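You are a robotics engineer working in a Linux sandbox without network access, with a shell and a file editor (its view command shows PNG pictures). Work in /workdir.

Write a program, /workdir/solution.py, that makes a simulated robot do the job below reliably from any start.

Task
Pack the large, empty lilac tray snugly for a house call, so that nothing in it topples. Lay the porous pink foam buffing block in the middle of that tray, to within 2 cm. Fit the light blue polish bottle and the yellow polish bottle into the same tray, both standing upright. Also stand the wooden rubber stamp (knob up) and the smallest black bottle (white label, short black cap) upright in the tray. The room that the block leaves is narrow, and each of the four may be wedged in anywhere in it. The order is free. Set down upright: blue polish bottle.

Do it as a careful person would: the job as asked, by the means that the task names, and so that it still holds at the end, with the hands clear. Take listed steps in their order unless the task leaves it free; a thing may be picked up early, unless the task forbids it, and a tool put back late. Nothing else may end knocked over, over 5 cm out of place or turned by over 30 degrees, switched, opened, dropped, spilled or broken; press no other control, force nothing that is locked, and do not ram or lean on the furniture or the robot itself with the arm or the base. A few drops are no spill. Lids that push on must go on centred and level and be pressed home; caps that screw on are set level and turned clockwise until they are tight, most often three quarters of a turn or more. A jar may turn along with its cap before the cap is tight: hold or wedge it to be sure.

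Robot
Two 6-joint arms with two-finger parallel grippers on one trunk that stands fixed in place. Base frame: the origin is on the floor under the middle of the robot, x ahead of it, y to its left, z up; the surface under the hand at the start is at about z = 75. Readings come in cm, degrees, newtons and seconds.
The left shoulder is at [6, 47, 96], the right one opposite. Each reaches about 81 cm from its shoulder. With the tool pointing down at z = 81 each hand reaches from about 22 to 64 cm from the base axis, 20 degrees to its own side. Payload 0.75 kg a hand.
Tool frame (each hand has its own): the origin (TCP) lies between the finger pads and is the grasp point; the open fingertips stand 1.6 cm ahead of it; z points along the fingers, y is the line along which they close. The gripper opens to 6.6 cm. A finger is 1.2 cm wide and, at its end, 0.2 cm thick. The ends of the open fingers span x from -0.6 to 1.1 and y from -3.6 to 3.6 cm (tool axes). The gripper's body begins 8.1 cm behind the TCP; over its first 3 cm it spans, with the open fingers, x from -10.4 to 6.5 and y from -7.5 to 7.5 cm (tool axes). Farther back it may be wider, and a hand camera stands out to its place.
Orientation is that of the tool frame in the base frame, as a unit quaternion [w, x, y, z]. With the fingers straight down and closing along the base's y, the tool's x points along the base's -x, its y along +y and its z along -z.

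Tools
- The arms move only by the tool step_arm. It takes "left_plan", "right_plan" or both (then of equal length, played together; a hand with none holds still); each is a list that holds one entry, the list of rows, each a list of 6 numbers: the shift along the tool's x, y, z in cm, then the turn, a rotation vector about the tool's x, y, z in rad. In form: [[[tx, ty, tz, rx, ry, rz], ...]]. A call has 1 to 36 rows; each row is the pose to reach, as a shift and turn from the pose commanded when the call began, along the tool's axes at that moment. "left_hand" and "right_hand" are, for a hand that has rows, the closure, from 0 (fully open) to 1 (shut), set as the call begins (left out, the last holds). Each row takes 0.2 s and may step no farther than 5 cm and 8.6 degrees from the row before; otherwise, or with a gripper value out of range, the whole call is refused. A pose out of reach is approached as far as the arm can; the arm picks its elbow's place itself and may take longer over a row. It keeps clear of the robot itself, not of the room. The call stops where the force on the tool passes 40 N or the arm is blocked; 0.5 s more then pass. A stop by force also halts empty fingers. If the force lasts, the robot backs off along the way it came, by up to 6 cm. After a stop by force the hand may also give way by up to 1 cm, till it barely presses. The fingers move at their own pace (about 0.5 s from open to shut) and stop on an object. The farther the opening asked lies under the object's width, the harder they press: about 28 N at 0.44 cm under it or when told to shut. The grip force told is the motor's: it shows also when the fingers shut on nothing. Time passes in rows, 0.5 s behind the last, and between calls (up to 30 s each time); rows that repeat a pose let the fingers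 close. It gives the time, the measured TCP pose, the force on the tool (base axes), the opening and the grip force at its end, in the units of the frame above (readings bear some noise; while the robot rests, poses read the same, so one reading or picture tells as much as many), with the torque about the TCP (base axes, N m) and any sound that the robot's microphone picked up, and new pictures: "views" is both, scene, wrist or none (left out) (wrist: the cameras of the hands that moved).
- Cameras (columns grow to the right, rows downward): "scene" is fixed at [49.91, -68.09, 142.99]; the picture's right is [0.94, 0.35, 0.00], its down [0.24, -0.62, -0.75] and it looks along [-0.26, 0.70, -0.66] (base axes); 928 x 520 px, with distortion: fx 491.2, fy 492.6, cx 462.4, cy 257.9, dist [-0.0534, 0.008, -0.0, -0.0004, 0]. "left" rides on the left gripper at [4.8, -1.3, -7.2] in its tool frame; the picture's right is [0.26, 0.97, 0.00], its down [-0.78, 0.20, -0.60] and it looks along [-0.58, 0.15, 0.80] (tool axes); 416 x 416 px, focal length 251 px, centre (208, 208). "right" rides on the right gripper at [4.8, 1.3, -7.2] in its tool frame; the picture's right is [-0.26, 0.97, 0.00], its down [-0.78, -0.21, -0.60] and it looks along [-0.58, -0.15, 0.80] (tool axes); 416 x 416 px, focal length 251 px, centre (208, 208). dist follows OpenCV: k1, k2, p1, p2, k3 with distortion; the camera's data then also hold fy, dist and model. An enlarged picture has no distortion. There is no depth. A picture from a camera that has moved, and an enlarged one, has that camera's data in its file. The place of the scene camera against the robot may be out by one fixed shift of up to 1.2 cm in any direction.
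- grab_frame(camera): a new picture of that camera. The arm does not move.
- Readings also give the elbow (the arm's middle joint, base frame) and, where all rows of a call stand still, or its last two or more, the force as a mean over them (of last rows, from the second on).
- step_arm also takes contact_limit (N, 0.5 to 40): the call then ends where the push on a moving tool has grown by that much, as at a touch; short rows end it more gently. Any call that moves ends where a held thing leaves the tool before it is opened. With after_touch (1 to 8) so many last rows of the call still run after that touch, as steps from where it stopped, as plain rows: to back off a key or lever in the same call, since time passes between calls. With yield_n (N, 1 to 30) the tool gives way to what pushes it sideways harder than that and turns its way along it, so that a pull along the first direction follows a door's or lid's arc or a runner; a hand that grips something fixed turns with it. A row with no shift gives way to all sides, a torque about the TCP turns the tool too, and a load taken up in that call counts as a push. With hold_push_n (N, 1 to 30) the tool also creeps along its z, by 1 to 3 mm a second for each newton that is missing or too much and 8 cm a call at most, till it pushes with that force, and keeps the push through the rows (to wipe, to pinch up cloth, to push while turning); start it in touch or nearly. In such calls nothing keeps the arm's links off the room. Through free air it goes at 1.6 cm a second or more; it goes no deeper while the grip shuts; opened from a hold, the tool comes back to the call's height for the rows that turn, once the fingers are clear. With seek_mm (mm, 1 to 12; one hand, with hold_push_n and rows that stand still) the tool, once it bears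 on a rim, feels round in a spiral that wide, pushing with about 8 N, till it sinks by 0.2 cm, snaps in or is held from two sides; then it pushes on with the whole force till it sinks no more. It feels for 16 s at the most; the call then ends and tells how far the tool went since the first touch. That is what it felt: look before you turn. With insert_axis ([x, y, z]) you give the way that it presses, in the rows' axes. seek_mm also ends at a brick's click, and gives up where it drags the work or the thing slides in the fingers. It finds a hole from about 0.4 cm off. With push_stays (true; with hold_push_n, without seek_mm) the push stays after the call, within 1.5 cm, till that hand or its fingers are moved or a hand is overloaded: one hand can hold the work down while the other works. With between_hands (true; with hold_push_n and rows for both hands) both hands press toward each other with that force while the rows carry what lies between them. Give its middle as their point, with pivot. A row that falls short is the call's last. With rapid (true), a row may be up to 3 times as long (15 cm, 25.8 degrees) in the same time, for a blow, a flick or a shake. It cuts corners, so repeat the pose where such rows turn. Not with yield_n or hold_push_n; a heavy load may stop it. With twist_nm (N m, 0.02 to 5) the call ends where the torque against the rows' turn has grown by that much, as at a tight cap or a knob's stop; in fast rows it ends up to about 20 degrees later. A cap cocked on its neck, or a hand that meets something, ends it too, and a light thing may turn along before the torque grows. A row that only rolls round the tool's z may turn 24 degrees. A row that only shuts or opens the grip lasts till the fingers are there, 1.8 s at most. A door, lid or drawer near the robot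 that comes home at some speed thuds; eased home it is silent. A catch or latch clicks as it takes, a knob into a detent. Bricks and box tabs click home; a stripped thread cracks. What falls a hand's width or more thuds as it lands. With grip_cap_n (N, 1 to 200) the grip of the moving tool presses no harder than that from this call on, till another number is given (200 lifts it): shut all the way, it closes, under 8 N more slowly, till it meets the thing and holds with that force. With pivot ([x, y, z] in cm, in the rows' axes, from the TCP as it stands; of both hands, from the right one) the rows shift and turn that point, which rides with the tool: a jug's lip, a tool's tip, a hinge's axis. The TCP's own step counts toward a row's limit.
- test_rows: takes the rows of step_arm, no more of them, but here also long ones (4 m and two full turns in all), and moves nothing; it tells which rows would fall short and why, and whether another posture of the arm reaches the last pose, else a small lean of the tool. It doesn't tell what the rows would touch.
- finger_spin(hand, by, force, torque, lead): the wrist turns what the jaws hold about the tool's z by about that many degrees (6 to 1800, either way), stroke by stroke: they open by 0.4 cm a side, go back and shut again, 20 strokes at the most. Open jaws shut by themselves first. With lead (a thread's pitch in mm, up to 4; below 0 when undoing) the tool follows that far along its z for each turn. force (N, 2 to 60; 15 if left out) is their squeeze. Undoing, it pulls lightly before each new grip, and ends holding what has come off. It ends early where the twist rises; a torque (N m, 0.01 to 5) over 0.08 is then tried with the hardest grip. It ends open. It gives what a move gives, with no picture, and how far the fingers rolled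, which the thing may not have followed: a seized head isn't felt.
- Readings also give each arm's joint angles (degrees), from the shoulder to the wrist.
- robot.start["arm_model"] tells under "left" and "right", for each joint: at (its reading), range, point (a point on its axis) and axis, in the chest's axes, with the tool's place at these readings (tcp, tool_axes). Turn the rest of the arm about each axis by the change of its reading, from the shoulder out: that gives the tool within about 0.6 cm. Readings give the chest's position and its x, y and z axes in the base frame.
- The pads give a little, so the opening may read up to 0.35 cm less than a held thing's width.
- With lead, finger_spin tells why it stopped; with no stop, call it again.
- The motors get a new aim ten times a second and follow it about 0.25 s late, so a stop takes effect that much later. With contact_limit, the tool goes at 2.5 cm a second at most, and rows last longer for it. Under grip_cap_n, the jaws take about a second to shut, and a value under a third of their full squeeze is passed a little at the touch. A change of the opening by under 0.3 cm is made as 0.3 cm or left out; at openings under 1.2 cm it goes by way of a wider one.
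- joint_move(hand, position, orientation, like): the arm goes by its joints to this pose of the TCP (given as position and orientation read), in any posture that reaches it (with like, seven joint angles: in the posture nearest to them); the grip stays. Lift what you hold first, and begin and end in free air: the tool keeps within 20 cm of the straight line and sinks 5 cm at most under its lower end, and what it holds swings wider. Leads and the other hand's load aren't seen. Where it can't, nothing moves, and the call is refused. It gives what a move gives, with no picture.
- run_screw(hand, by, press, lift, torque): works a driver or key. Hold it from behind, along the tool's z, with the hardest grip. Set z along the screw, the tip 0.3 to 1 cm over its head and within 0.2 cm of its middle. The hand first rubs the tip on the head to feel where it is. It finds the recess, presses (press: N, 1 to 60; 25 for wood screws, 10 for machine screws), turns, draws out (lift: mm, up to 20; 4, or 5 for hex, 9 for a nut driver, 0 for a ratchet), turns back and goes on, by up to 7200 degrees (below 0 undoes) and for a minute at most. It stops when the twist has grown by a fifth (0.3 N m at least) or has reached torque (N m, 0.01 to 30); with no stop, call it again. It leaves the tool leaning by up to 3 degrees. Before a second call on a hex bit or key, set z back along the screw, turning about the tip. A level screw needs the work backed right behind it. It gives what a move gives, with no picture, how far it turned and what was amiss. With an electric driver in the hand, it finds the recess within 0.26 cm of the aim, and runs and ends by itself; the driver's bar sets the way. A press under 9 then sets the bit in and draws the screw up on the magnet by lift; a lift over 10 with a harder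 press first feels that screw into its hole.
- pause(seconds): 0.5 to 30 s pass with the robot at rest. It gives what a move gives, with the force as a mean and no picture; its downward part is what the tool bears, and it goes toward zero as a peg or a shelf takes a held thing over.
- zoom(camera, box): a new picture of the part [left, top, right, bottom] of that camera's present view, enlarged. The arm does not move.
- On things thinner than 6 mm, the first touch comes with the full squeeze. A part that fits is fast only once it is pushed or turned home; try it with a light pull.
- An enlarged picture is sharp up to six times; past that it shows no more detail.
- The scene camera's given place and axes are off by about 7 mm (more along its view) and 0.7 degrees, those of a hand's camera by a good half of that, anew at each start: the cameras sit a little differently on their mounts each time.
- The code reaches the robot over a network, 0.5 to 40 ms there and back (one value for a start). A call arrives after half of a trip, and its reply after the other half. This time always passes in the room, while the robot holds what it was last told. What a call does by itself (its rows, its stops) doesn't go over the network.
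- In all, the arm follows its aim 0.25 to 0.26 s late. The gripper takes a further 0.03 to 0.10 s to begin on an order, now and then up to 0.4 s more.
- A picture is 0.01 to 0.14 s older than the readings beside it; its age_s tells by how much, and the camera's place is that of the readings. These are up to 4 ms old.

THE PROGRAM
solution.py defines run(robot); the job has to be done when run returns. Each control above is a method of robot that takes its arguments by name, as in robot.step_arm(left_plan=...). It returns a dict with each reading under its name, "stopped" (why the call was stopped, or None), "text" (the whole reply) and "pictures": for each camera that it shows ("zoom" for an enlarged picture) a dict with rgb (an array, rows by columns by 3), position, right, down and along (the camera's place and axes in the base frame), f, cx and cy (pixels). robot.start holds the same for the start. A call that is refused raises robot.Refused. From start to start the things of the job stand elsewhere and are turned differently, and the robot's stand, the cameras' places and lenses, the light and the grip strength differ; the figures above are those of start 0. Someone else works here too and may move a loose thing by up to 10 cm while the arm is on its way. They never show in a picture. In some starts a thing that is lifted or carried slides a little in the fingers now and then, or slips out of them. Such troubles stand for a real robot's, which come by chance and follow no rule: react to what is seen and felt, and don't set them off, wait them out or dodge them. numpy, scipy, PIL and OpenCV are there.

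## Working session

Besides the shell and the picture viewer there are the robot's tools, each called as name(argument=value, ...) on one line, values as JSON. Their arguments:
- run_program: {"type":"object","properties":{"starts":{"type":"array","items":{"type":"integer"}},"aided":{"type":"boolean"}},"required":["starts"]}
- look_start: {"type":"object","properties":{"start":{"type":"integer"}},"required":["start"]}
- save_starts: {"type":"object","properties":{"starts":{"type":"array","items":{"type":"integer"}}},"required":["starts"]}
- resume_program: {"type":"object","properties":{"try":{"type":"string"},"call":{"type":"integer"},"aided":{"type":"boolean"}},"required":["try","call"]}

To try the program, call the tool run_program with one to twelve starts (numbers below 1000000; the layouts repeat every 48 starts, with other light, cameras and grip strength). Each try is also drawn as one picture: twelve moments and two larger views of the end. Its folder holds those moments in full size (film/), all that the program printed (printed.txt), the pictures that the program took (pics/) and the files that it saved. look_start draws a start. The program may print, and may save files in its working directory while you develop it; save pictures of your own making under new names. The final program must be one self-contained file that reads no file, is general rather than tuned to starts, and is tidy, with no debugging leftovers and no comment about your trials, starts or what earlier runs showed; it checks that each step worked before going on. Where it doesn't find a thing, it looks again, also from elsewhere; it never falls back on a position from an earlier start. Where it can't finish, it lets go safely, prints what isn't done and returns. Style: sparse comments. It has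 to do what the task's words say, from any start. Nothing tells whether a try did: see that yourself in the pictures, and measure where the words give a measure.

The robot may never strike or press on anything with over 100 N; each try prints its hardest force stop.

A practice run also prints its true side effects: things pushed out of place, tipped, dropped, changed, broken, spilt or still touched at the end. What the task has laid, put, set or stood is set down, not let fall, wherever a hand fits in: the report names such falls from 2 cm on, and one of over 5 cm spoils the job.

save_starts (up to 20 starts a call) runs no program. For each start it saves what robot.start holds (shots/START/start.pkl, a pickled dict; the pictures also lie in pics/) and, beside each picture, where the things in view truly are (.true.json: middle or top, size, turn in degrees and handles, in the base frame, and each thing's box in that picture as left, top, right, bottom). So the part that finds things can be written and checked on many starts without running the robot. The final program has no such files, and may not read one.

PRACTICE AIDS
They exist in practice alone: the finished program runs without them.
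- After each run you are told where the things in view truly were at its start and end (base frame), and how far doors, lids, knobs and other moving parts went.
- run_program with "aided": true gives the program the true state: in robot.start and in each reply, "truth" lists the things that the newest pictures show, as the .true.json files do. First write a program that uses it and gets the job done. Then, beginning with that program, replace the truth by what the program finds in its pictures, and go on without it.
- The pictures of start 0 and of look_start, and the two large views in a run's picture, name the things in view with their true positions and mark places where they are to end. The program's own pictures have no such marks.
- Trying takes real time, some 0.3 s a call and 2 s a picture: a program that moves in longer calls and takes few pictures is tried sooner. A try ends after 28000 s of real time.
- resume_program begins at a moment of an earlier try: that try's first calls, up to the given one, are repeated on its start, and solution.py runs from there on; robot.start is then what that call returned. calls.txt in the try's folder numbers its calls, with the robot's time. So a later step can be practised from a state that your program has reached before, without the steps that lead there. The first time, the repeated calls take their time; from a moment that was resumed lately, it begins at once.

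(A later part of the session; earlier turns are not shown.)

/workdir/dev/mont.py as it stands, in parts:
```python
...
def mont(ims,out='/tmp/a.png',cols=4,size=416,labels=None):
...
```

run_program(starts=[11916,22011,140026,140028,130009,130035,110027,120020,440021,430039], aided=true)

```text
start 11916: the program ran to its end; ended at 532 s after 257 calls; force stops 0; side effects: primer bottle tipped; picture: runs/024_start11916/film.png
truly, at the start (base frame, cm): buffing block middle [26.7, -23.1, 76.2], turned 0.0 degrees; swab tray top [32.9, -7.0, 75.4], turned -12.0 degrees; primer bottle middle [27.0, 27.0, 77.4], turned -90.0 degrees; rubber stamp middle [20.5, -34.8, 78.3], turned 20.0 degrees; sky polish bottle middle [35.0, 18.0, 77.4], turned -90.0 degrees; lemon polish bottle middle [35.0, -18.0, 77.4], turned -90.0 degrees; sky brush cap middle [35.0, 18.0, 78.9], turned -90.0 degrees; swab tray middle [32.9, -7.0, 75.9], turned -12.0 degrees; lemon brush cap middle [35.0, -18.0, 78.9], turned -90.0 degrees; practice nail middle [45.5, -31.9, 78.6], turned 0.0 degrees; practice nail middle [46.1, -26.7, 78.6], turned 0.0 degrees; practice nail middle [46.1, -37.1, 78.6], turned 0.0 degrees; practice nail middle [45.5, -21.5, 78.6], turned 0.0 degrees; quilted arm rest middle [55.8, 3.4, 77.2]; pink nail stand middle [45.5, -31.9, 76.8], turned 0.0 degrees; primer brush cap middle [27.0, 27.0, 78.7], turned -90.0 degrees
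truly, at the end (base frame, cm): buffing block middle [33.2, -5.9, 76.6], turned 0.0 degrees; swab tray top [32.9, -7.0, 75.4], turned -12.0 degrees; primer bottle middle [23.1, 27.8, 75.9], turned -83.0 degrees; rubber stamp middle [29.1, -8.9, 78.7], turned -12.0 degrees; sky polish bottle middle [32.3, -9.4, 77.8], turned -64.0 degrees; lemon polish bottle middle [35.9, -9.1, 77.8], turned -108.0 degrees; ninety second button middle [47.0, 39.0, 85.0], slid to -0.0 (shut 0.0, open 0.2); sixty second button middle [47.0, 43.0, 85.0], slid to -0.0 (shut 0.0, open 0.2); thirty second button middle [47.0, 47.0, 85.0], slid to -0.0 (shut 0.0, open 0.2); primer brush cap middle [21.9, 27.6, 75.9], turned -83.0 degrees; practice nail middle [46.1, -37.1, 78.6], turned 0.0 degrees; practice nail middle [45.5, -31.9, 78.6], turned 0.0 degrees; black nail stand middle [46.1, -37.1, 76.8], turned 0.0 degrees; practice nail middle [46.1, -26.7, 78.6], turned 0.0 degrees; gel curing lamp middle [52.5, 43.0, 80.0], turned -90.0 degrees; pink nail stand middle [45.5, -31.9, 76.8], turned 0.0 degrees
truly, parts that move: ninety second button slides from 0 (shut) to 2 (open) mm: -0 at the start, -0 to -0 on the way, -0 at the end; sixty second button slides from 0 (shut) to 2 (open) mm: -0 at the start, -0 to -0 on the way, -0 at the end; thirty second button slides from 0 (shut) to 2 (open) mm: -0 at the start, -0 to -0 on the way, -0 at the end
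Trying again: the left arm was stopped: stopped in row 8 (left hand): the held thing left the tool; the commanded pose is now the measured one
Trying again: the black bottle is no longer under the hand
Trying again: the black bottle is no longer under the hand
Trying again: the black bottle is no longer under the hand
Trying again: the black bottle is no longer under the hand
Trying again: the black bottle is no longer under the hand
Trying again: the black bottle is no longer under the hand
Not packed: black bottle.
[257] END real 780s

start 22011: the program ran to its end; ended at 286 s after 185 calls; force stops 0; side effects: none; picture: runs/024_start22011/film.png
truly, at the start (base frame, cm): buffing block middle [33.4, -11.6, 76.2], turned 0.0 degrees; swab tray top [27.4, -0.3, 75.4], turned -78.0 degrees; primer bottle middle [32.0, 22.0, 77.4], turned -90.0 degrees; rubber stamp middle [32.3, -29.6, 78.3], turned -156.0 degrees; sky polish bottle middle [40.0, 13.0, 77.4], turned -90.0 degrees; lemon polish bottle middle [40.0, -23.0, 77.4], turned -90.0 degrees; sky brush cap middle [40.0, 13.0, 78.9], turned -90.0 degrees; primer brush cap middle [32.0, 22.0, 78.7], turned -90.0 degrees; lemon brush cap middle [40.0, -23.0, 78.9], turned -90.0 degrees; swab tray middle [27.4, -0.3, 75.9], turned -78.0 degrees; practice nail middle [50.5, -26.5, 78.6], turned 0.0 degrees; practice nail middle [51.1, -31.7, 78.6], turned 0.0 degrees; gold nail stand middle [50.5, -26.5, 76.8], turned 0.0 degrees; practice nail middle [50.5, -36.9, 78.6], turned 0.0 degrees; silver nail stand middle [51.1, -31.7, 76.8], turned 0.0 degrees; quilted arm rest middle [60.8, -1.6, 77.2]
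truly, at the end (base frame, cm): buffing block middle [28.4, -0.2, 76.6], turned 114.0 degrees; swab tray top [27.5, -0.2, 75.4], turned -78.0 degrees; primer bottle middle [29.4, 3.9, 77.8], turned -119.0 degrees; rubber stamp middle [24.0, 2.3, 78.7], turned -78.0 degrees; sky polish bottle middle [25.2, -0.7, 77.8], turned -103.0 degrees; lemon polish bottle middle [26.5, -3.9, 77.8], turned -5.0 degrees; practice nail middle [50.5, -36.9, 78.6], turned 0.0 degrees; practice nail middle [51.1, -42.1, 78.6], turned 0.0 degrees; practice nail middle [51.1, -31.7, 78.6], turned 0.0 degrees; pink nail stand middle [50.5, -36.9, 76.8], turned 0.0 degrees; practice nail middle [50.5, -26.5, 78.6], turned 0.0 degrees; black nail stand middle [51.1, -42.1, 76.8], turned 0.0 degrees; silver nail stand middle [51.1, -31.7, 76.8], turned 0.0 degrees; gold nail stand middle [50.5, -26.5, 76.8], turned 0.0 degrees; emery board middle [48.8, -59.5, 75.2], turned -88.0 degrees; primer brush cap middle [29.4, 3.9, 79.1], turned -119.0 degrees
truly, parts that move: sixty second button slides from 0 (shut) to 2 (open) mm: -0 at the start, -0 to -0 on the way, -0 at the end; thirty second button slides from 0 (shut) to 2 (open) mm: -0 at the start, -0 to -0 on the way, -0 at the end; filter drawer slides from 0 (shut) to 125 (open) mm: -0 at the start, -0 to -0 on the way, -0 at the end; ninety second button slides from 0 (shut) to 2 (open) mm: -0 at the start, -0 to -0 on the way, -0 at the end
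All five things are in the tray.
[185] END real 471s

start 140026: the program ran to its end; ended at 3192 s after 839 calls; force stops 0; side effects: polish blue tipped; polish blue was dropped, not set down; picture: runs/024_start140026/film.png
truly, at the start (base frame, cm): buffing block middle [35.3, -7.3, 76.2], turned 0.0 degrees; swab tray top [36.7, 9.6, 75.4], turned 175.0 degrees; primer bottle middle [27.0, 32.0, 77.4], turned -90.0 degrees; rubber stamp middle [22.1, -29.6, 78.3], turned -97.0 degrees; sky polish bottle middle [35.0, 23.0, 77.4], turned -90.0 degrees; lemon polish bottle middle [35.0, -13.0, 77.4], turned -90.0 degrees; lemon brush cap middle [35.0, -13.0, 78.9], turned -90.0 degrees; sky brush cap middle [35.0, 23.0, 78.9], turned -90.0 degrees; primer brush cap middle [27.0, 32.0, 78.7], turned -90.0 degrees; swab tray middle [36.7, 9.6, 75.9], turned 175.0 degrees; practice nail middle [45.5, -16.5, 78.6], turned 0.0 degrees; gold nail stand middle [45.5, -16.5, 76.8], turned 0.0 degrees; practice nail middle [46.1, -21.7, 78.6], turned 0.0 degrees; silver nail stand middle [46.1, -21.7, 76.8], turned 0.0 degrees; practice nail middle [45.5, -26.9, 78.6], turned 0.0 degrees; ninety second button middle [47.0, 44.0, 85.0], slid to -0.0 (shut 0.0, open 0.2)
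truly, at the end (base frame, cm): buffing block middle [35.8, 10.8, 76.6], turned 178.0 degrees; swab tray top [36.1, 12.7, 75.4], turned -173.0 degrees; primer bottle middle [27.0, 32.0, 77.4], turned -90.0 degrees; rubber stamp middle [22.1, -29.6, 78.3], turned -97.0 degrees; sky polish bottle middle [23.1, 12.6, 76.4], turned -151.0 degrees; lemon polish bottle middle [35.0, -13.0, 77.4], turned -90.0 degrees; practice nail middle [46.1, -32.1, 78.6], turned 0.0 degrees; practice nail middle [45.5, -26.9, 78.6], turned 0.0 degrees; primer brush cap middle [27.0, 32.0, 78.7], turned -90.0 degrees; emery board middle [43.8, -49.5, 75.2], turned -88.0 degrees; black nail stand middle [46.1, -32.1, 76.8], turned 0.0 degrees; ninety second button middle [47.0, 44.0, 85.0], slid to -0.0 (shut 0.0, open 0.2); sixty second button middle [47.0, 48.0, 85.0], slid to -0.0 (shut 0.0, open 0.2); pink nail stand middle [45.5, -26.9, 76.8], turned 0.0 degrees; practice nail middle [46.1, -21.7, 78.6], turned 0.0 degrees; lemon brush cap middle [35.0, -13.0, 78.9], turned -90.0 degrees
truly, parts that move: ninety second button slides from 0 (shut) to 2 (open) mm: -0 at the start, -0 to -0 on the way, -0 at the end; sixty second button slides from 0 (shut) to 2 (open) mm: -0 at the start, -0 to -0 on the way, -0 at the end
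Trying again: the blue bottle is not to be made out in the fingers
Trying again: the tray is not where it was
Trying again: the blue bottle has met something on its way down
Trying again: the tray is not where it was
Trying again: the blue bottle has met something on its way down
Trying again: the tray is not where it was
Trying again: the tray is not to be seen from above
Trying again: the tray is not to be seen from above
Trying again: the tray is not to be seen from above
Trying again: the tray is not to be seen from above
Trying again: the tray is not to be seen from above
Trying again: the tray is not to be seen from above
Trying again: the tray is not to be seen from above
Trying again: the tray is not to be seen from above
Trying again: the tray is not to be seen from above
Trying again: the tray is not to be seen from above
Not packed: blue bottle, yellow bottle, stamp, black bottle.
[839] END real 6933s

start 140028: the program ran to its end; ended at 521 s after 274 calls; force stops 0; side effects: none; picture: runs/024_start140028/film.png
truly, at the start (base frame, cm): buffing block middle [26.7, -23.1, 76.2], turned 0.0 degrees; swab tray top [32.9, -7.0, 75.4], turned -12.0 degrees; primer bottle middle [27.0, 27.0, 77.4], turned -90.0 degrees; rubber stamp middle [20.5, -34.8, 78.3], turned 20.0 degrees; sky polish bottle middle [35.0, 18.0, 77.4], turned -90.0 degrees; lemon polish bottle middle [35.0, -18.0, 77.4], turned -90.0 degrees; sky brush cap middle [35.0, 18.0, 78.9], turned -90.0 degrees; lemon brush cap middle [35.0, -18.0, 78.9], turned -90.0 degrees; primer brush cap middle [27.0, 27.0, 78.7], turned -90.0 degrees; swab tray middle [32.9, -7.0, 75.9], turned -12.0 degrees; practice nail middle [45.5, -21.5, 78.6], turned 0.0 degrees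; practice nail middle [46.1, -26.7, 78.6], turned 0.0 degrees; practice nail middle [45.5, -31.9, 78.6], turned 0.0 degrees; quilted arm rest middle [55.8, 3.4, 77.2]; gold nail stand middle [45.5, -21.5, 76.8], turned 0.0 degrees; silver nail stand middle [46.1, -26.7, 76.8], turned 0.0 degrees
truly, at the end (base frame, cm): buffing block middle [33.3, -6.1, 76.6], turned 0.0 degrees; swab tray top [33.0, -7.0, 75.4], turned -12.0 degrees; primer bottle middle [30.0, -3.5, 77.8], turned 77.0 degrees; rubber stamp middle [29.0, -8.9, 78.7], turned 167.0 degrees; sky polish bottle middle [32.4, -9.4, 77.8], turned -166.0 degrees; lemon polish bottle middle [36.0, -9.1, 77.8], turned -107.0 degrees; ninety second button middle [47.0, 39.0, 85.0], slid to -0.0 (shut 0.0, open 0.2); sixty second button middle [47.0, 43.0, 85.0], slid to -0.0 (shut 0.0, open 0.2); thirty second button middle [47.0, 47.0, 85.0], slid to -0.0 (shut 0.0, open 0.2); practice nail middle [46.1, -37.1, 78.6], turned 0.0 degrees; practice nail middle [45.5, -31.9, 78.6], turned 0.0 degrees; black nail stand middle [46.1, -37.1, 76.8], turned 0.0 degrees; practice nail middle [46.1, -26.7, 78.6], turned 0.0 degrees; gel curing lamp middle [52.5, 43.0, 80.0], turned -90.0 degrees; pink nail stand middle [45.5, -31.9, 76.8], turned 0.0 degrees; emery board middle [43.8, -54.5, 75.2], turned -88.0 degrees
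truly, parts that move: ninety second button slides from 0 (shut) to 2 (open) mm: -0 at the start, -0 to -0 on the way, -0 at the end; sixty second button slides from 0 (shut) to 2 (open) mm: -0 at the start, -0 to -0 on the way, -0 at the end; thirty second button slides from 0 (shut) to 2 (open) mm: -0 at the start, -0 to -0 on the way, -0 at the end
Trying again: the left arm was stopped: stopped in row 6 (left hand): the held thing left the tool; the commanded pose is now the measured one
Trying again: injected
All five things are in the tray.
[274] END real 775s

start 130009: the program ran to its end; ended at 415 s after 252 calls; force stops 0; side effects: none; picture: runs/024_start130009/film.png
truly, at the start (base frame, cm): buffing block middle [27.4, -26.0, 76.2], turned 0.0 degrees; swab tray top [36.0, -11.8, 75.4], turned -4.0 degrees; primer bottle middle [27.0, 22.0, 77.4], turned -90.0 degrees; rubber stamp middle [22.8, -31.4, 78.3], turned -24.0 degrees; sky polish bottle middle [35.0, 13.0, 77.4], turned -90.0 degrees; lemon polish bottle middle [35.0, -23.0, 77.4], turned -90.0 degrees; sky brush cap middle [35.0, 13.0, 78.9], turned -90.0 degrees; practice nail middle [45.5, -36.9, 78.6], turned 0.0 degrees; practice nail middle [46.1, -42.1, 78.6], turned 0.0 degrees; practice nail middle [46.1, -31.7, 78.6], turned 0.0 degrees; pink nail stand middle [45.5, -36.9, 76.8], turned 0.0 degrees; black nail stand middle [46.1, -42.1, 76.8], turned 0.0 degrees; swab tray middle [36.0, -11.8, 75.9], turned -4.0 degrees; practice nail middle [45.5, -26.5, 78.6], turned 0.0 degrees; silver nail stand middle [46.1, -31.7, 76.8], turned 0.0 degrees; rhinestone box lid middle [55.4, -41.5, 77.2], turned to -0.0 degrees (shut 0.0, open 115.0)
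truly, at the end (base frame, cm): buffing block middle [36.2, -10.8, 76.6], turned 8.0 degrees; swab tray top [36.0, -11.7, 75.4], turned -4.0 degrees; primer bottle middle [32.6, -8.9, 77.8], turned -64.0 degrees; rubber stamp middle [32.5, -14.2, 78.7], turned -5.0 degrees; sky polish bottle middle [35.7, -13.9, 77.8], turned -123.0 degrees; lemon polish bottle middle [39.4, -13.7, 77.8], turned -80.0 degrees; sixty second button middle [47.0, 38.0, 85.0], slid to -0.0 (shut 0.0, open 0.2); thirty second button middle [47.0, 42.0, 85.0], slid to -0.0 (shut 0.0, open 0.2); ninety second button middle [47.0, 34.0, 85.0], slid to -0.0 (shut 0.0, open 0.2); practice nail middle [45.5, -36.9, 78.6], turned 0.0 degrees; practice nail middle [46.1, -42.1, 78.6], turned 0.0 degrees; practice nail middle [46.1, -31.7, 78.6], turned 0.0 degrees; pink nail stand middle [45.5, -36.9, 76.8], turned 0.0 degrees; practice nail middle [45.5, -26.5, 78.6], turned 0.0 degrees; black nail stand middle [46.1, -42.1, 76.8], turned 0.0 degrees; gel curing lamp middle [52.5, 38.0, 80.0], turned -90.0 degrees
truly, parts that move: rhinestone box lid turns from 0 (shut) to 115 (open) degrees: -0 at the start, -0 to -0 on the way, -0 at the end; sixty second button slides from 0 (shut) to 2 (open) mm: -0 at the start, -0 to -0 on the way, -0 at the end; thirty second button slides from 0 (shut) to 2 (open) mm: -0 at the start, -0 to -0 on the way, -0 at the end; ninety second button slides from 0 (shut) to 2 (open) mm: -0 at the start, -0 to -0 on the way, -0 at the end
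Trying again: injected
All five things are in the tray.
[252] END real 641s

start 130035: the program ran to its end; ended at 1225 s after 378 calls; force stops 0; side effects: stamp tipped; stamp on the floor; stamp was dropped, not set down; picture: runs/024_start130035/film.png
truly, at the start (base frame, cm): buffing block middle [33.2, -15.3, 76.2], turned 0.0 degrees; swab tray top [33.8, 11.6, 75.4], turned 150.0 degrees; primer bottle middle [37.0, 27.0, 77.4], turned -90.0 degrees; rubber stamp middle [27.2, -23.4, 78.3], turned 48.0 degrees; sky polish bottle middle [45.0, 18.0, 77.4], turned -90.0 degrees; lemon polish bottle middle [45.0, -18.0, 77.4], turned -90.0 degrees; lemon brush cap middle [45.0, -18.0, 78.9], turned -90.0 degrees; primer brush cap middle [37.0, 27.0, 78.7], turned -90.0 degrees; sky brush cap middle [45.0, 18.0, 78.9], turned -90.0 degrees; swab tray middle [33.8, 11.6, 75.9], turned 150.0 degrees; practice nail middle [55.5, -21.5, 78.6], turned 0.0 degrees; practice nail middle [56.1, -26.7, 78.6], turned 0.0 degrees; gold nail stand middle [55.5, -21.5, 76.8], turned 0.0 degrees; practice nail middle [55.5, -31.9, 78.6], turned 0.0 degrees; silver nail stand middle [56.1, -26.7, 76.8], turned 0.0 degrees; pink nail stand middle [55.5, -31.9, 76.8], turned 0.0 degrees
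truly, at the end (base frame, cm): buffing block middle [34.5, 12.4, 76.6], turned 162.0 degrees; swab tray top [33.8, 11.6, 75.4], turned 151.0 degrees; primer bottle middle [32.1, 15.9, 77.8], turned -88.0 degrees; sky polish bottle middle [32.6, 9.6, 77.8], turned -90.0 degrees; lemon polish bottle middle [36.0, 8.5, 77.8], turned -14.0 degrees; primer brush cap middle [32.1, 15.9, 79.1], turned -88.0 degrees; practice nail middle [56.1, -37.1, 78.6], turned 0.0 degrees; sky brush cap middle [32.6, 9.6, 79.3], turned -90.0 degrees; practice nail middle [55.5, -31.9, 78.6], turned 0.0 degrees; lemon brush cap middle [36.0, 8.5, 79.3], turned -14.0 degrees; black nail stand middle [56.1, -37.1, 76.8], turned 0.0 degrees; practice nail middle [56.1, -26.7, 78.6], turned 0.0 degrees; pink nail stand middle [55.5, -31.9, 76.8], turned 0.0 degrees; swab tray middle [33.8, 11.6, 75.9], turned 151.0 degrees; emery board middle [53.8, -54.5, 75.2], turned -88.0 degrees; practice nail middle [55.5, -21.5, 78.6], turned 0.0 degrees
truly, parts that move: sixty second button slides from 0 (shut) to 2 (open) mm: -0 at the start, -0 to -0 on the way, -0 at the end; rhinestone box lid turns from 0 (shut) to 115 (open) degrees: -0 at the start, -0 to -0 on the way, -0 at the end; ninety second button slides from 0 (shut) to 2 (open) mm: -0 at the start, -0 to -0 on the way, -0 at the end; thirty second button slides from 0 (shut) to 2 (open) mm: -0 at the start, -0 to -0 on the way, -0 at the end
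Trying again: the buffing block is no longer under the hand
Trying again: injected
Trying again: the stamp is not to be seen
Trying again: the stamp is not to be seen
Not packed: stamp.
[378] END real 1853s

start 110027: the program ran to its end; ended at 365 s after 234 calls; force stops 0; side effects: none; picture: runs/024_start110027/film.png
truly, at the start (base frame, cm): buffing block middle [26.2, -12.4, 76.2], turned 0.0 degrees; swab tray top [27.4, -0.4, 75.4], turned 106.0 degrees; primer bottle middle [32.0, 22.0, 77.4], turned -90.0 degrees; rubber stamp middle [33.8, -28.5, 78.3], turned 176.0 degrees; sky polish bottle middle [40.0, 13.0, 77.4], turned -90.0 degrees; lemon polish bottle middle [40.0, -23.0, 77.4], turned -90.0 degrees; sky brush cap middle [40.0, 13.0, 78.9], turned -90.0 degrees; primer brush cap middle [32.0, 22.0, 78.7], turned -90.0 degrees; swab tray middle [27.4, -0.4, 75.9], turned 106.0 degrees; lemon brush cap middle [40.0, -23.0, 78.9], turned -90.0 degrees; practice nail middle [50.5, -26.5, 78.6], turned 0.0 degrees; practice nail middle [51.1, -31.7, 78.6], turned 0.0 degrees; ninety second button middle [52.0, 34.0, 85.0], slid to -0.0 (shut 0.0, open 0.2); gold nail stand middle [50.5, -26.5, 76.8], turned 0.0 degrees; practice nail middle [50.5, -36.9, 78.6], turned 0.0 degrees; silver nail stand middle [51.1, -31.7, 76.8], turned 0.0 degrees
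truly, at the end (base frame, cm): buffing block middle [28.8, 0.0, 76.6], turned -62.0 degrees; swab tray top [27.6, -0.2, 75.4], turned 106.0 degrees; primer bottle middle [29.4, 4.4, 77.8], turned -114.0 degrees; rubber stamp middle [24.2, 2.3, 78.7], turned -163.0 degrees; sky polish bottle middle [25.5, -0.6, 77.8], turned -112.0 degrees; lemon polish bottle middle [27.1, -3.7, 77.8], turned -6.0 degrees; sixty second button middle [52.0, 38.0, 85.0], slid to -0.0 (shut 0.0, open 0.2); thirty second button middle [52.0, 42.0, 85.0], slid to -0.0 (shut 0.0, open 0.2); ninety second button middle [52.0, 34.0, 85.0], slid to -0.0 (shut 0.0, open 0.2); practice nail middle [50.5, -36.9, 78.6], turned 0.0 degrees; practice nail middle [51.1, -42.1, 78.6], turned 0.0 degrees; practice nail middle [51.1, -31.7, 78.6], turned 0.0 degrees; pink nail stand middle [50.5, -36.9, 76.8], turned 0.0 degrees; practice nail middle [50.5, -26.5, 78.6], turned 0.0 degrees; black nail stand middle [51.1, -42.1, 76.8], turned 0.0 degrees; silver nail stand middle [51.1, -31.7, 76.8], turned 0.0 degrees
truly, parts that move: ninety second button slides from 0 (shut) to 2 (open) mm: -0 at the start, -0 to -0 on the way, -0 at the end; thirty second button slides from 0 (shut) to 2 (open) mm: -0 at the start, -0 to -0 on the way, -0 at the end; sixty second button slides from 0 (shut) to 2 (open) mm: -0 at the start, -0 to -0 on the way, -0 at the end; rhinestone box lid turns from 0 (shut) to 115 (open) degrees: -0 at the start, -0 to -0 on the way, -0 at the end
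Trying again: the buffing block is no longer under the hand
Trying again: injected
All five things are in the tray.
[234] END real 597s

start 120020: the program ran to its end; ended at 191 s after 110 calls; force stops 0; side effects: polish yellow tipped; picture: runs/024_start120020/film.png
truly, at the start (base frame, cm): buffing block middle [31.8, -7.6, 76.2], turned 0.0 degrees; swab tray top [26.1, 5.6, 75.4], turned -134.0 degrees; primer bottle middle [32.0, 27.0, 77.4], turned -90.0 degrees; rubber stamp middle [38.9, -30.4, 78.3], turned -40.0 degrees; sky polish bottle middle [40.0, 18.0, 77.4], turned -90.0 degrees; lemon polish bottle middle [40.0, -18.0, 77.4], turned -90.0 degrees; lemon brush cap middle [40.0, -18.0, 78.9], turned -90.0 degrees; practice nail middle [50.5, -21.5, 78.6], turned 0.0 degrees; primer brush cap middle [32.0, 27.0, 78.7], turned -90.0 degrees; sky brush cap middle [40.0, 18.0, 78.9], turned -90.0 degrees; swab tray middle [26.1, 5.6, 75.9], turned -134.0 degrees; gold nail stand middle [50.5, -21.5, 76.8], turned 0.0 degrees; practice nail middle [51.1, -26.7, 78.6], turned 0.0 degrees; silver nail stand middle [51.1, -26.7, 76.8], turned 0.0 degrees; practice nail middle [50.5, -31.9, 78.6], turned 0.0 degrees; pink nail stand middle [50.5, -31.9, 76.8], turned 0.0 degrees
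truly, at the end (base frame, cm): buffing block middle [26.9, 4.8, 76.6], turned 58.0 degrees; swab tray top [26.0, 5.4, 75.4], turned -134.0 degrees; primer bottle middle [32.0, 27.0, 77.4], turned -90.0 degrees; rubber stamp middle [38.9, -30.4, 78.3], turned -40.0 degrees; sky polish bottle middle [24.6, 7.0, 77.8], turned -116.0 degrees; lemon polish bottle middle [41.1, -20.0, 76.4], turned -47.0 degrees; lemon brush cap middle [42.1, -19.0, 76.4], turned -47.0 degrees; practice nail middle [50.5, -21.5, 78.6], turned 0.0 degrees; gold nail stand middle [50.5, -21.5, 76.8], turned 0.0 degrees; practice nail middle [51.1, -26.7, 78.6], turned 0.0 degrees; silver nail stand middle [51.1, -26.7, 76.8], turned 0.0 degrees; practice nail middle [50.5, -31.9, 78.6], turned 0.0 degrees; pink nail stand middle [50.5, -31.9, 76.8], turned 0.0 degrees; rhinestone tray middle [59.5, -25.0, 75.4], turned -90.0 degrees; practice nail middle [51.1, -37.1, 78.6], turned 0.0 degrees; black nail stand middle [51.1, -37.1, 76.8], turned 0.0 degrees
truly, parts that move: ninety second button slides from 0 (shut) to 2 (open) mm: -0 at the start, -0 to -0 on the way, -0 at the end; sixty second button slides from 0 (shut) to 2 (open) mm: -0 at the start, -0 to -0 on the way, -0 at the end
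Trying again: injected
Trying again: the right arm cannot reach [ 40. -18.  90.]
Trying again: the right arm cannot reach [ 40. -18.  90.]
Trying again: the right arm cannot reach [ 40. -18.  90.]
Trying again: the right arm cannot reach [ 40. -18.  90.]
Trying again: the right arm cannot reach [ 40. -18.  90.]
Trying again: the right arm cannot reach [ 40. -18.  90.]
Trying again: the right arm cannot reach [ 40. -18.  90.]
Trying again: the right arm cannot reach [ 40. -18.  90.]
Trying again: the right arm cannot reach [ 40. -18.  90.]
Trying again: the right arm cannot reach [ 40. -18.  90.]
Trying again: the right arm cannot reach [ 40. -18.  90.]
Trying again: the right arm cannot reach [ 40. -18.  90.]
Trying again: the right arm cannot reach [ 40. -18.  90.]
Trying again: the right arm cannot reach [ 40. -18.  90.]
Trying again: the right arm cannot reach [ 40. -18.  90.]
Not packed: yellow bottle, stamp, black bottle.
[110] END real 326s

start 440021: the program ran to its end; ended at 465 s after 249 calls; force stops 0; side effects: primer bottle tipped; primer bottle was dropped, not set down; picture: runs/024_start440021/film.png
truly, at the start (base frame, cm): buffing block middle [34.5, -7.5, 76.2], turned 0.0 degrees; swab tray top [30.8, 3.9, 75.4], turned 159.0 degrees; primer bottle middle [27.0, 27.0, 77.4], turned -90.0 degrees; rubber stamp middle [38.1, -25.4, 78.3], turned -41.0 degrees; sky polish bottle middle [35.0, 18.0, 77.4], turned -90.0 degrees; lemon polish bottle middle [35.0, -18.0, 77.4], turned -90.0 degrees; sky brush cap middle [35.0, 18.0, 78.9], turned -90.0 degrees; primer brush cap middle [27.0, 27.0, 78.7], turned -90.0 degrees; ninety second button middle [47.0, 39.0, 85.0], slid to -0.0 (shut 0.0, open 0.2); lemon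 brush cap middle [35.0, -18.0, 78.9], turned -90.0 degrees; swab tray middle [30.8, 3.9, 75.9], turned 159.0 degrees; sixty second button middle [47.0, 43.0, 85.0], slid to -0.0 (shut 0.0, open 0.2); quilted arm rest middle [55.8, 3.4, 77.2]; thirty second button middle [47.0, 47.0, 85.0], slid to -0.0 (shut 0.0, open 0.2); gel curing lamp middle [52.5, 43.0, 80.0], turned -90.0 degrees; practice nail middle [45.5, -21.5, 78.6], turned 0.0 degrees
truly, at the end (base frame, cm): buffing block middle [30.6, 3.2, 76.6], turned -32.0 degrees; swab tray top [30.8, 4.1, 75.4], turned 159.0 degrees; primer bottle middle [28.3, 21.6, 75.9], turned -26.0 degrees; rubber stamp middle [28.7, 7.7, 78.7], turned -27.0 degrees; sky polish bottle middle [31.6, 6.3, 77.8], turned -98.0 degrees; lemon polish bottle middle [34.7, 4.6, 77.8], turned -39.0 degrees; ninety second button middle [47.0, 39.0, 85.0], slid to -0.0 (shut 0.0, open 0.2); sixty second button middle [47.0, 43.0, 85.0], slid to -0.0 (shut 0.0, open 0.2); thirty second button middle [47.0, 47.0, 85.0], slid to -0.0 (shut 0.0, open 0.2); practice nail middle [46.1, -37.1, 78.6], turned 0.0 degrees; practice nail middle [45.5, -31.9, 78.6], turned 0.0 degrees; black nail stand middle [46.1, -37.1, 76.8], turned 0.0 degrees; gel curing lamp middle [52.5, 43.0, 80.0], turned -90.0 degrees; practice nail middle [46.1, -26.7, 78.6], turned 0.0 degrees; primer brush cap middle [27.8, 20.4, 75.9], turned -26.0 degrees; pink nail stand middle [45.5, -31.9, 76.8], turned 0.0 degrees
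truly, parts that move: ninety second button slides from 0 (shut) to 2 (open) mm: -0 at the start, -0 to -0 on the way, -0 at the end; sixty second button slides from 0 (shut) to 2 (open) mm: -0 at the start, -0 to -0 on the way, -0 at the end; thirty second button slides from 0 (shut) to 2 (open) mm: -0 at the start, -0 to -0 on the way, -0 at the end; rhinestone box lid turns from 0 (shut) to 115 (open) degrees: -0 at the start, -0 to -0 on the way, -0 at the end
Trying again: injected
Trying again: the black bottle is no longer under the hand
Trying again: the black bottle is no longer under the hand
Trying again: the black bottle is no longer under the hand
Trying again: there is no way to move the black bottle
Trying again: there is no way to move the black bottle
Trying again: there is no way to move the black bottle
Not packed: black bottle.
[249] END real 750s

start 430039: the program ran to its end; ended at 442 s after 270 calls; force stops 0; side effects: none; picture: runs/024_start430039/film.png
truly, at the start (base frame, cm): buffing block middle [31.4, -14.1, 76.2], turned 0.0 degrees; swab tray top [32.0, 2.7, 75.4], turned -114.0 degrees; primer bottle middle [32.0, 22.0, 77.4], turned -90.0 degrees; rubber stamp middle [25.0, -21.9, 78.3], turned -5.0 degrees; sky polish bottle middle [40.0, 13.0, 77.4], turned -90.0 degrees; lemon polish bottle middle [40.0, -23.0, 77.4], turned -90.0 degrees; sky brush cap middle [40.0, 13.0, 78.9], turned -90.0 degrees; primer brush cap middle [32.0, 22.0, 78.7], turned -90.0 degrees; swab tray middle [32.0, 2.7, 75.9], turned -114.0 degrees; lemon brush cap middle [40.0, -23.0, 78.9], turned -90.0 degrees; ninety second button middle [52.0, 34.0, 85.0], slid to -0.0 (shut 0.0, open 0.2); sixty second button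 middle [52.0, 38.0, 85.0], slid to -0.0 (shut 0.0, open 0.2); quilted arm rest middle [60.8, -1.6, 77.2]; thirty second button middle [52.0, 42.0, 85.0], slid to -0.0 (shut 0.0, open 0.2); practice nail middle [50.5, -26.5, 78.6], turned 0.0 degrees; gel curing lamp middle [57.5, 38.0, 80.0], turned -90.0 degrees
truly, at the end (base frame, cm): buffing block middle [33.7, 1.5, 76.6], turned 55.0 degrees; swab tray top [32.6, 1.8, 75.4], turned -113.0 degrees; primer bottle middle [33.9, -3.3, 77.8], turned -160.0 degrees; rubber stamp middle [28.8, -0.4, 78.7], turned 67.0 degrees; sky polish bottle middle [30.6, 2.3, 77.8], turned -100.0 degrees; lemon polish bottle middle [32.2, 5.5, 77.8], turned -121.0 degrees; sixty second button middle [52.0, 38.0, 85.0], slid to -0.0 (shut 0.0, open 0.2); thirty second button middle [52.0, 42.0, 85.0], slid to -0.0 (shut 0.0, open 0.2); ninety second button middle [52.0, 34.0, 85.0], slid to -0.0 (shut 0.0, open 0.2); practice nail middle [50.5, -36.9, 78.6], turned 0.0 degrees; practice nail middle [51.1, -42.1, 78.6], turned 0.0 degrees; practice nail middle [51.1, -31.7, 78.6], turned 0.0 degrees; pink nail stand middle [50.5, -36.9, 76.8], turned 0.0 degrees; black nail stand middle [51.1, -42.1, 76.8], turned 0.0 degrees; practice nail middle [50.5, -26.5, 78.6], turned 0.0 degrees; gel curing lamp middle [57.5, 38.0, 80.0], turned -90.0 degrees
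truly, parts that move: ninety second button slides from 0 (shut) to 2 (open) mm: -0 at the start, -0 to -0 on the way, -0 at the end; sixty second button slides from 0 (shut) to 2 (open) mm: -0 at the start, -0 to -0 on the way, -0 at the end; thirty second button slides from 0 (shut) to 2 (open) mm: -0 at the start, -0 to -0 on the way, -0 at the end
Trying again: injected
Trying again: the black bottle does not get down to the tray's floor
All five things are in the tray.
[270] END real 691s
```

```bash
cd /workdir; cp -r src src_024; grep -nE "PLAN|TROUBLE|DONE" runs/024_start140026/trace.txt | cut -c1-360 | head -24; n=$(grep -n "TROUBLE" runs/024_start140026/trace.txt | head -1 | cut -d: -f1); sed -n "$((n-42)),$((n+16))p" runs/024_start140026/trace.txt | cut -c1-170
```

```text
19:[ 16    51s] PLAN buffing block right at [35.58 -7.62 75.  ] tilt 32 reach/roll [56.1   2.36] spot [26.5 -2.  75. ] there [40.38  0.57]
33:[ 31    80s] PLAN buffing block right at [35.48 -7.54 84.3 ] tilt 31 reach/roll None spot [32.5 -2.  75. ] there [48.14 -1.22]
50:[ 50   108s] DONE skew [array([-2.2,  2.6, -0. ]), array([-2.4, -3.9, -0.1])] shift [0.12 0.41] real 227s
52:[ 50   108s] PLAN buffing block left at [32.43 -2.41 75.  ] tilt 22 reach/roll [53.11  1.22] spot None there [43.29  0.62]
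64:[ 63   132s] PLAN buffing block left at [32.31 -1.25 84.44] tilt 22 reach/roll None spot None there [43.34  0.62]
114:[ 92   162s] DONE skew [array([-1. ,  3.1,  0. ]), array([-2.4, -3.9, -0.1])] shift [-0.12  0.41] real 293s
117:[ 92   162s] PLAN blue bottle left at [35.16 22.94 75.  ] tilt 0 reach/roll [38.33 -0.09] spot None there [47.7 -0.1]
137:[104   178s] PLAN blue bottle left at [35.24 22.98 84.49] tilt 1 reach/roll None spot None there [47.   -0.38]
164:[108   187s] TROUBLE the blue bottle is not to be made out in the fingers {'buf': ([36.9, 8.4, 76.6], 0), 'bla': ([27.0, 32.0, 77.4], 0), 'sta': ([22.1, -29.6, 78.3], 0), 'blu': ([36.2, 12.5, 84.0], 6), 'yel': ([35.0, -13.0, 77.4], 0), 'tra': ([36.7, 9.6, 75.9], 0)}
179:[112   193s] PLAN blue bottle left at [36.24 10.56 86.45] tilt 9 reach/roll None spot None there [49.9  -0.36]
218:[120   209s] TROUBLE the tray is not where it was {'buf': ([36.6, 12.4, 76.6], 0), 'bla': ([27.0, 32.0, 77.4], 0), 'sta': ([22.1, -29.6, 78.3], 0), 'blu': ([34.9, 15.2, 78.0], 49), 'yel': ([35.0, -13.0, 77.4], 0), 'tra': ([36.8, 13.8, 75.9], 0)}
240:[130   233s] PLAN blue bottle left at [37.6  12.96 88.8 ] tilt 15 reach/roll None spot None there [48.24 -0.66]
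285:[142   255s] TROUBLE the blue bottle has met something on its way down {'buf': ([36.5, 12.6, 76.6], 0), 'bla': ([27.0, 32.0, 77.4], 0), 'sta': ([22.1, -29.6, 78.3], 0), 'blu': ([35.4, 21.1, 77.2], 80), 'yel': ([35.0, -13.0, 77.4], 0), 'tra': ([36.7, 14.0, 75.9], 0)}
294:[147   261s] PLAN blue bottle left at [36.62 14.77 89.66] tilt 16 reach/roll None spot None there [40.3  1.8]
307:[149   269s] TROUBLE the tray is not where it was {'buf': ([36.6, 12.6, 76.6], 0), 'bla': ([27.0, 32.0, 77.4], 0), 'sta': ([22.1, -29.6, 78.3], 0), 'blu': ([34.8, 11.8, 84.6], 81), 'yel': ([35.0, -13.0, 77.4], 0), 'tra': ([36.7, 14.0, 75.9], 0)}
315:[153   289s] PLAN blue bottle left at [35.72 15.01 89.44] tilt 16 reach/roll None spot None there [47.24 -0.69]
353:[163   304s] TROUBLE the blue bottle has met something on its way down {'buf': ([36.7, 12.5, 76.6], 0), 'bla': ([27.0, 32.0, 77.4], 0), 'sta': ([22.1, -29.6, 78.3], 0), 'blu': ([35.3, 21.0, 77.3], 82), 'yel': ([35.0, -13.0, 77.4], 0), 'tra': ([36.8, 14.0, 75.9], 0)}
362:[168   311s] PLAN blue bottle left at [36.11 14.5  89.72] tilt 15 reach/roll None spot None there [41.6   1.53]
474:[196   362s] TROUBLE the tray is not where it was {'buf': ([35.8, 10.9, 76.4], 4), 'bla': ([27.0, 32.0, 77.4], 0), 'sta': ([22.1, -29.6, 78.3], 0), 'blu': ([32.9, 11.5, 79.1], 125), 'yel': ([35.0, -13.0, 77.4], 0), 'tra': ([36.1, 12.8, 75.9], 0)}
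564:[261   657s] TROUBLE the tray is not to be seen from above {'buf': ([35.8, 10.8, 76.6], 0), 'bla': ([27.0, 32.0, 77.4], 0), 'sta': ([22.1, -29.6, 78.3], 0), 'blu': ([22.7, 12.7, 96.5], 114), 'yel': ([35.0, -13.0, 77.4], 0), 'tra': ([36.1, 12.7, 75.9], 0)}
645:[325   954s] TROUBLE the tray is not to be seen from above {'buf': ([35.8, 10.8, 76.6], 0), 'bla': ([27.0, 32.0, 77.4], 0), 'sta': ([22.1, -29.6, 78.3], 0), 'blu': ([22.8, 13.0, 102.5], 117), 'yel': ([35.0, -13.0, 77.4], 0), 'tra': ([36.1, 12.7, 75.9], 0)}
724:[389  1249s] TROUBLE the tray is not to be seen from above {'buf': ([35.8, 10.8, 76.6], 0), 'bla': ([27.0, 32.0, 77.4], 0), 'sta': ([22.1, -29.6, 78.3], 0), 'blu': ([22.6, 12.9, 100.7], 113), 'yel': ([35.0, -13.0, 77.4], 0), 'tra': ([36.1, 12.7, 75.9], 0)}
807:[453  1538s] TROUBLE the tray is not to be seen from above {'buf': ([35.8, 10.8, 76.6], 0), 'bla': ([27.0, 32.0, 77.4], 0), 'sta': ([22.1, -29.6, 78.3], 0), 'blu': ([22.5, 13.1, 100.8], 111), 'yel': ([35.0, -13.0, 77.4], 0), 'tra': ([36.1, 12.7, 75.9], 0)}
888:[517  1828s] TROUBLE the tray is not to be seen from above {'buf': ([35.8, 10.8, 76.6], 0), 'bla': ([27.0, 32.0, 77.4], 0), 'sta': ([22.1, -29.6, 78.3], 0), 'blu': ([22.6, 13.1, 100.3], 110), 'yel': ([35.0, -13.0, 77.4], 0), 'tra': ([36.1, 12.7, 75.9], 0)}
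[ 98   171s]    fit sight blue bottle m=0.90 n=105 d [0.09 0.06 0.06] rot [ 0.   0.3 -0. ]
[ 99   173s]   move l [35.38 22.91 80.9 ] miss [-0.07  0.02 -0.05] w 3.94
[100   173s]    fit sight blue bottle m=0.91 n=150 d [-0.08 -0.08  0.01] rot [0.  0.3 0. ]
[102   176s]    fit sight_load blue bottle m=0.81 n=126 d [-0.13 -0.03 -0.22] rot [ 0.5 -0.4 -0. ]
[103   178s]   move l [35.17 22.99 84.5 ] miss [-0.03  0.01 -0.03] w 1.72
[104   178s]    fit sight_load blue bottle m=0.46 n=119 d [-0.09  0.05 -0.02] rot [-1.3  1.2  0. ]
[104   178s]    fit sight_load blue bottle m=0.47 n=121 d [-0.08  0.06 -0.03] rot [-1.5  1.3  0. ]
[104   178s]    fit sight_load blue bottle m=0.40 n=110 d [-0.79 -0.33 -0.91] rot [0.  0.1 0. ]
[104   178s]    fit sight_load blue bottle m=0.39 n=92 d [-0.7  -0.34 -0.66] rot [-0.  -0.3 -0. ]
[104   178s]    fit sight_load blue bottle m=0.42 n=78 d [-0.78 -0.22 -0.36] rot [-0.2 -4.4 -0. ]
[104   178s]    fit sight_load blue bottle m=0.35 n=77 d [-0.73 -0.25 -0.34] rot [-0.1 -4.2 -0. ]
[104   178s]    fit sight_load blue bottle m=0.37 n=125 d [-1.41 -0.28 -0.96] rot [-1.  -8.8  0. ]
[104   178s]    fit sight_load blue bottle m=0.19 n=204 d [-0.03 -0.01  0.1 ] rot [ 0.5  0.3 -0.1]
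[104   178s]    fit sight_load blue bottle m=0.19 n=199 d [ 0.05 -0.02 -0.12] rot [ 0.5  0.2 -0.1]
[104   178s]    fit sight_load blue bottle m=0.16 n=202 d [-0.05  0.02 -0.01] rot [ 0.  -0.2 -0. ]
[104   178s] PLAN blue bottle left at [35.24 22.98 84.49] tilt 1 reach/roll None spot None there [47.   -0.38]
[105   183s]   move l [34.84 11.28 84.9 ] miss [ 0.02  0.17 -0.14] w 1.72
[106   183s]    fit sight_load blue bottle m=0.42 n=121 d [ 0.03  0.   -0.1 ] rot [-0.   0.5 -0. ]
[106   183s]    fit sight_load blue bottle m=0.46 n=113 d [-0.86  0.11 -0.9 ] rot [-1.2 -7.5 -0. ]
[106   183s]    fit sight_load blue bottle m=0.37 n=129 d [-0.74 -0.16 -1.1 ] rot [ 0.1 -5.8  0.2]
[106   183s]    fit sight_load blue bottle m=0.39 n=129 d [-0.48 -0.26 -2.59] rot [ 0.4 -6.9  0.2]
[106   183s]    fit sight_load blue bottle m=0.35 n=73 d [-0.03 -0.18  0.21] rot [-0.1  1.5  0. ]
[106   183s]    fit sight_load blue bottle m=0.31 n=88 d [ 0.6   0.02 -0.01] rot [-1.6  5.1 -0. ]
[106   183s]    fit sight_load blue bottle m=0.40 n=131 d [-1.03 -0.47 -1.35] rot [ 0.7 -7.6 -0. ]
[106   183s]    fit sight_load blue bottle m=0.38 n=167 d [-1.09 -0.45 -1.16] rot [ 1.1 -7.9 -0.1]
[106   183s]    fit sight_load blue bottle m=0.23 n=180 d [-0.45 -0.25 -0.51] rot [ 0.1  0.8 -0. ]
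[106   183s]    fit sight_load blue bottle m=0.27 n=195 d [-0.84 -0.16 -0.15] rot [-0.5 -8.9  0.2]
[106   183s]    fit fit_filled whole m=0.85 n=146 d [ 0.43  0.47 -0.08] rot [-0.  -0.6  0.6]
[106   183s]    fit sight tray m=0.99 d [ 0.42  0.48 -0.05] rot [-0.  -0.6  0.6] doubt 0.013 0.010
[106   183s]    fit sight_packed buffing block m=0.68 n=52 d [-0.01  0.01 -0.  ] rot [-0.  -0.  -0.3]
[106   183s]    room 0.3
[107   187s]   move l [37.06 11.77 84.5 ] miss [-0.02 -0.06  0.01] w 1.72
[108   187s]    fit sight_load blue bottle m=0.45 n=113 d [-0.01  0.03  0.02] rot [-0.2  0.1 -0. ]
[108   187s]    fit sight_load blue bottle m=0.49 n=124 d [ 0.33 -0.15 -1.12] rot [-0.6 -1.3 -0. ]
[108   187s]    fit sight_load blue bottle m=0.38 n=160 d [-0.29 -0.08 -0.16] rot [0.2 1.1 0.3]
[108   187s]    fit sight_load blue bottle m=0.40 n=134 d [-1.22 -0.25 -1.45] rot [ 1.1 -9.   0.7]
[108   187s]    fit sight_load blue bottle m=0.39 n=87 d [-0.4  -0.26 -0.56] rot [-0.7  2.8 -0.1]
[108   187s]    fit sight_load blue bottle m=0.37 n=93 d [-0.71 -0.18 -1.17] rot [-0.4 -4.5 -0. ]
[108   187s]    fit sight_load blue bottle m=0.40 n=139 d [-0.07 -0.05  0.07] rot [0.3 2.6 0. ]
[108   187s]    fit sight_load blue bottle m=0.37 n=163 d [-0.99  0.02 -1.04] rot [-1.4 -2.6  0.1]
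[108   187s]    fit sight_load blue bottle m=0.20 n=165 d [-0.29 -0.24 -0.07] rot [ 0.4 -0.8 -0.1]
[108   187s]    fit sight_load blue bottle m=0.22 n=182 d [ 0.1  -0.34 -0.61] rot [ 0.6  1.6 -0.2]
[108   187s] TROUBLE the blue bottle is not to be made out in the fingers {'buf': ([36.9, 8.4, 76.6], 0), 'bla': ([27.0, 32.0, 77.4], 0), 'sta': ([22.1, -29.6, 78.3], 0),
[110   193s]   move l [36.36 10.41 85.79] miss [ 0.15  0.02 -0.13] w 1.72
[111   193s]    fit fit_filled whole m=0.90 n=178 d [ 0.07  0.01 -0.03] rot [-0.4 -0.6  0.1]
[111   193s]    fit sight tray m=0.99 d [ 0.06  0.02 -0.  ] rot [-0.4 -0.6  0.1] doubt 0.020 0.010
[111   193s]    fit sight_packed buffing block m=0.81 n=76 d [ 0.01  0.03 -0.  ] rot [ 0.  -0.   0.5]
[112   193s]    fit sight_load blue bottle m=0.46 n=112 d [-0.01 -0.    0.  ] rot [-0.  -0.2  0. ]
[112   193s]    fit sight_load blue bottle m=0.52 n=117 d [ 0.22 -0.11 -0.77] rot [-0.8 -2.1  0. ]
[112   193s]    fit sight_load blue bottle m=0.36 n=165 d [-0.4  -0.09 -0.38] rot [-0.  -3.1  0.3]
[112   193s]    fit sight_load blue bottle m=0.38 n=137 d [ 0.79 -0.03  0.28] rot [0.1 1.8 0. ]
[112   193s]    fit sight_load blue bottle m=0.52 n=100 d [-1.23 -0.22 -1.56] rot [-0.7 -6.  -0.1]
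[112   193s]    fit sight_load blue bottle m=0.42 n=93 d [ 0.36 -0.24 -0.82] rot [-0.5  3.7 -0. ]
[112   193s]    fit sight_load blue bottle m=0.38 n=142 d [-0.14 -0.04  0.14] rot [ 0.6 -0.9 -0. ]
[112   193s]    fit sight_load blue bottle m=0.31 n=165 d [ 0.49 -0.35 -0.28] rot [0.2 1.  0. ]
[112   193s]    fit sight_load blue bottle m=0.34 n=170 d [-0.25 -0.3  -0.2 ] rot [ 0.6 -0.4 -0.1]
[112   193s]    fit sight_load blue bottle m=0.27 n=183 d [-0.04 -0.35 -0.66] rot [ 0.2  1.1 -0.1]
[112   193s] PLAN blue bottle left at [36.24 10.56 86.45] tilt 9 reach/roll None spot None there [49.9  -0.36]
[113   197s]   move l [36.96  9.9  84.9 ] miss [-0.02  0.01  0.1 ] w 1.72
```

```bash
cd /workdir; export OMP_NUM_THREADS=1; cat > /tmp/v.py <<'E'
import sys,pickle,cv2,numpy as np;sys.path.insert(0,'dev');from mont import mont
L=pickle.load(open('runs/024_start140026/log.pkl','rb'));V={l['call']:l for l in L if l['kind']=='view'}
C=[100,102,104,106,108,112];ims=[]
for c in C:
    im=cv2.imdecode(V[c]['png'],1)[...,::-1].copy();im=cv2.resize(im[20:280,80:340],None,fx=1.6,fy=1.6,interpolation=cv2.INTER_CUBIC)
    f=[f for f in L if f['kind']=='fit' and f['call']==c and f['name']=='blue bottle'][0]
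    for u in (f['uv'][::2]-[80,20]+.5)*1.6:cv2.circle(im,(int(u[0]),int(u[1])),1,(0,255,0),-1)
    ims.append(im);print(c,V[c]['truth']['blue bottle'])
mont(ims,cols=3,size=416,labels=[str(c) for c in C])
E
python /tmp/v.py | cut -c1-220
```

```text
100 {'name': 'sky polish bottle', 'centre': [35.0, 23.0, 77.4], 'size': [3.0, 3.0, 4.8], 'yaw': -90.0, 'tilt': 0, 'foot_top_z': [75.0, 79.8]}
102 {'name': 'sky polish bottle', 'centre': [35.0, 23.0, 77.4], 'size': [3.0, 3.0, 4.8], 'yaw': -90.0, 'tilt': 1, 'foot_top_z': [75.0, 79.8]}
104 {'name': 'sky polish bottle', 'centre': [34.9, 22.9, 84.9], 'size': [3.0, 3.0, 4.8], 'yaw': -86.0, 'tilt': 0, 'foot_top_z': [82.5, 87.3]}
106 {'name': 'sky polish bottle', 'centre': [34.5, 11.4, 85.2], 'size': [3.0, 3.0, 4.8], 'yaw': -112.0, 'tilt': 2, 'foot_top_z': [82.7, 87.6]}
108 {'name': 'sky polish bottle', 'centre': [36.2, 12.5, 84.0], 'size': [3.0, 3.0, 4.8], 'yaw': -111.0, 'tilt': 6, 'foot_top_z': [81.4, 86.6]}
112 {'name': 'sky polish bottle', 'centre': [35.5, 11.0, 85.1], 'size': [3.0, 3.0, 4.8], 'yaw': -91.0, 'tilt': 0, 'foot_top_z': [82.7, 87.5]}
```

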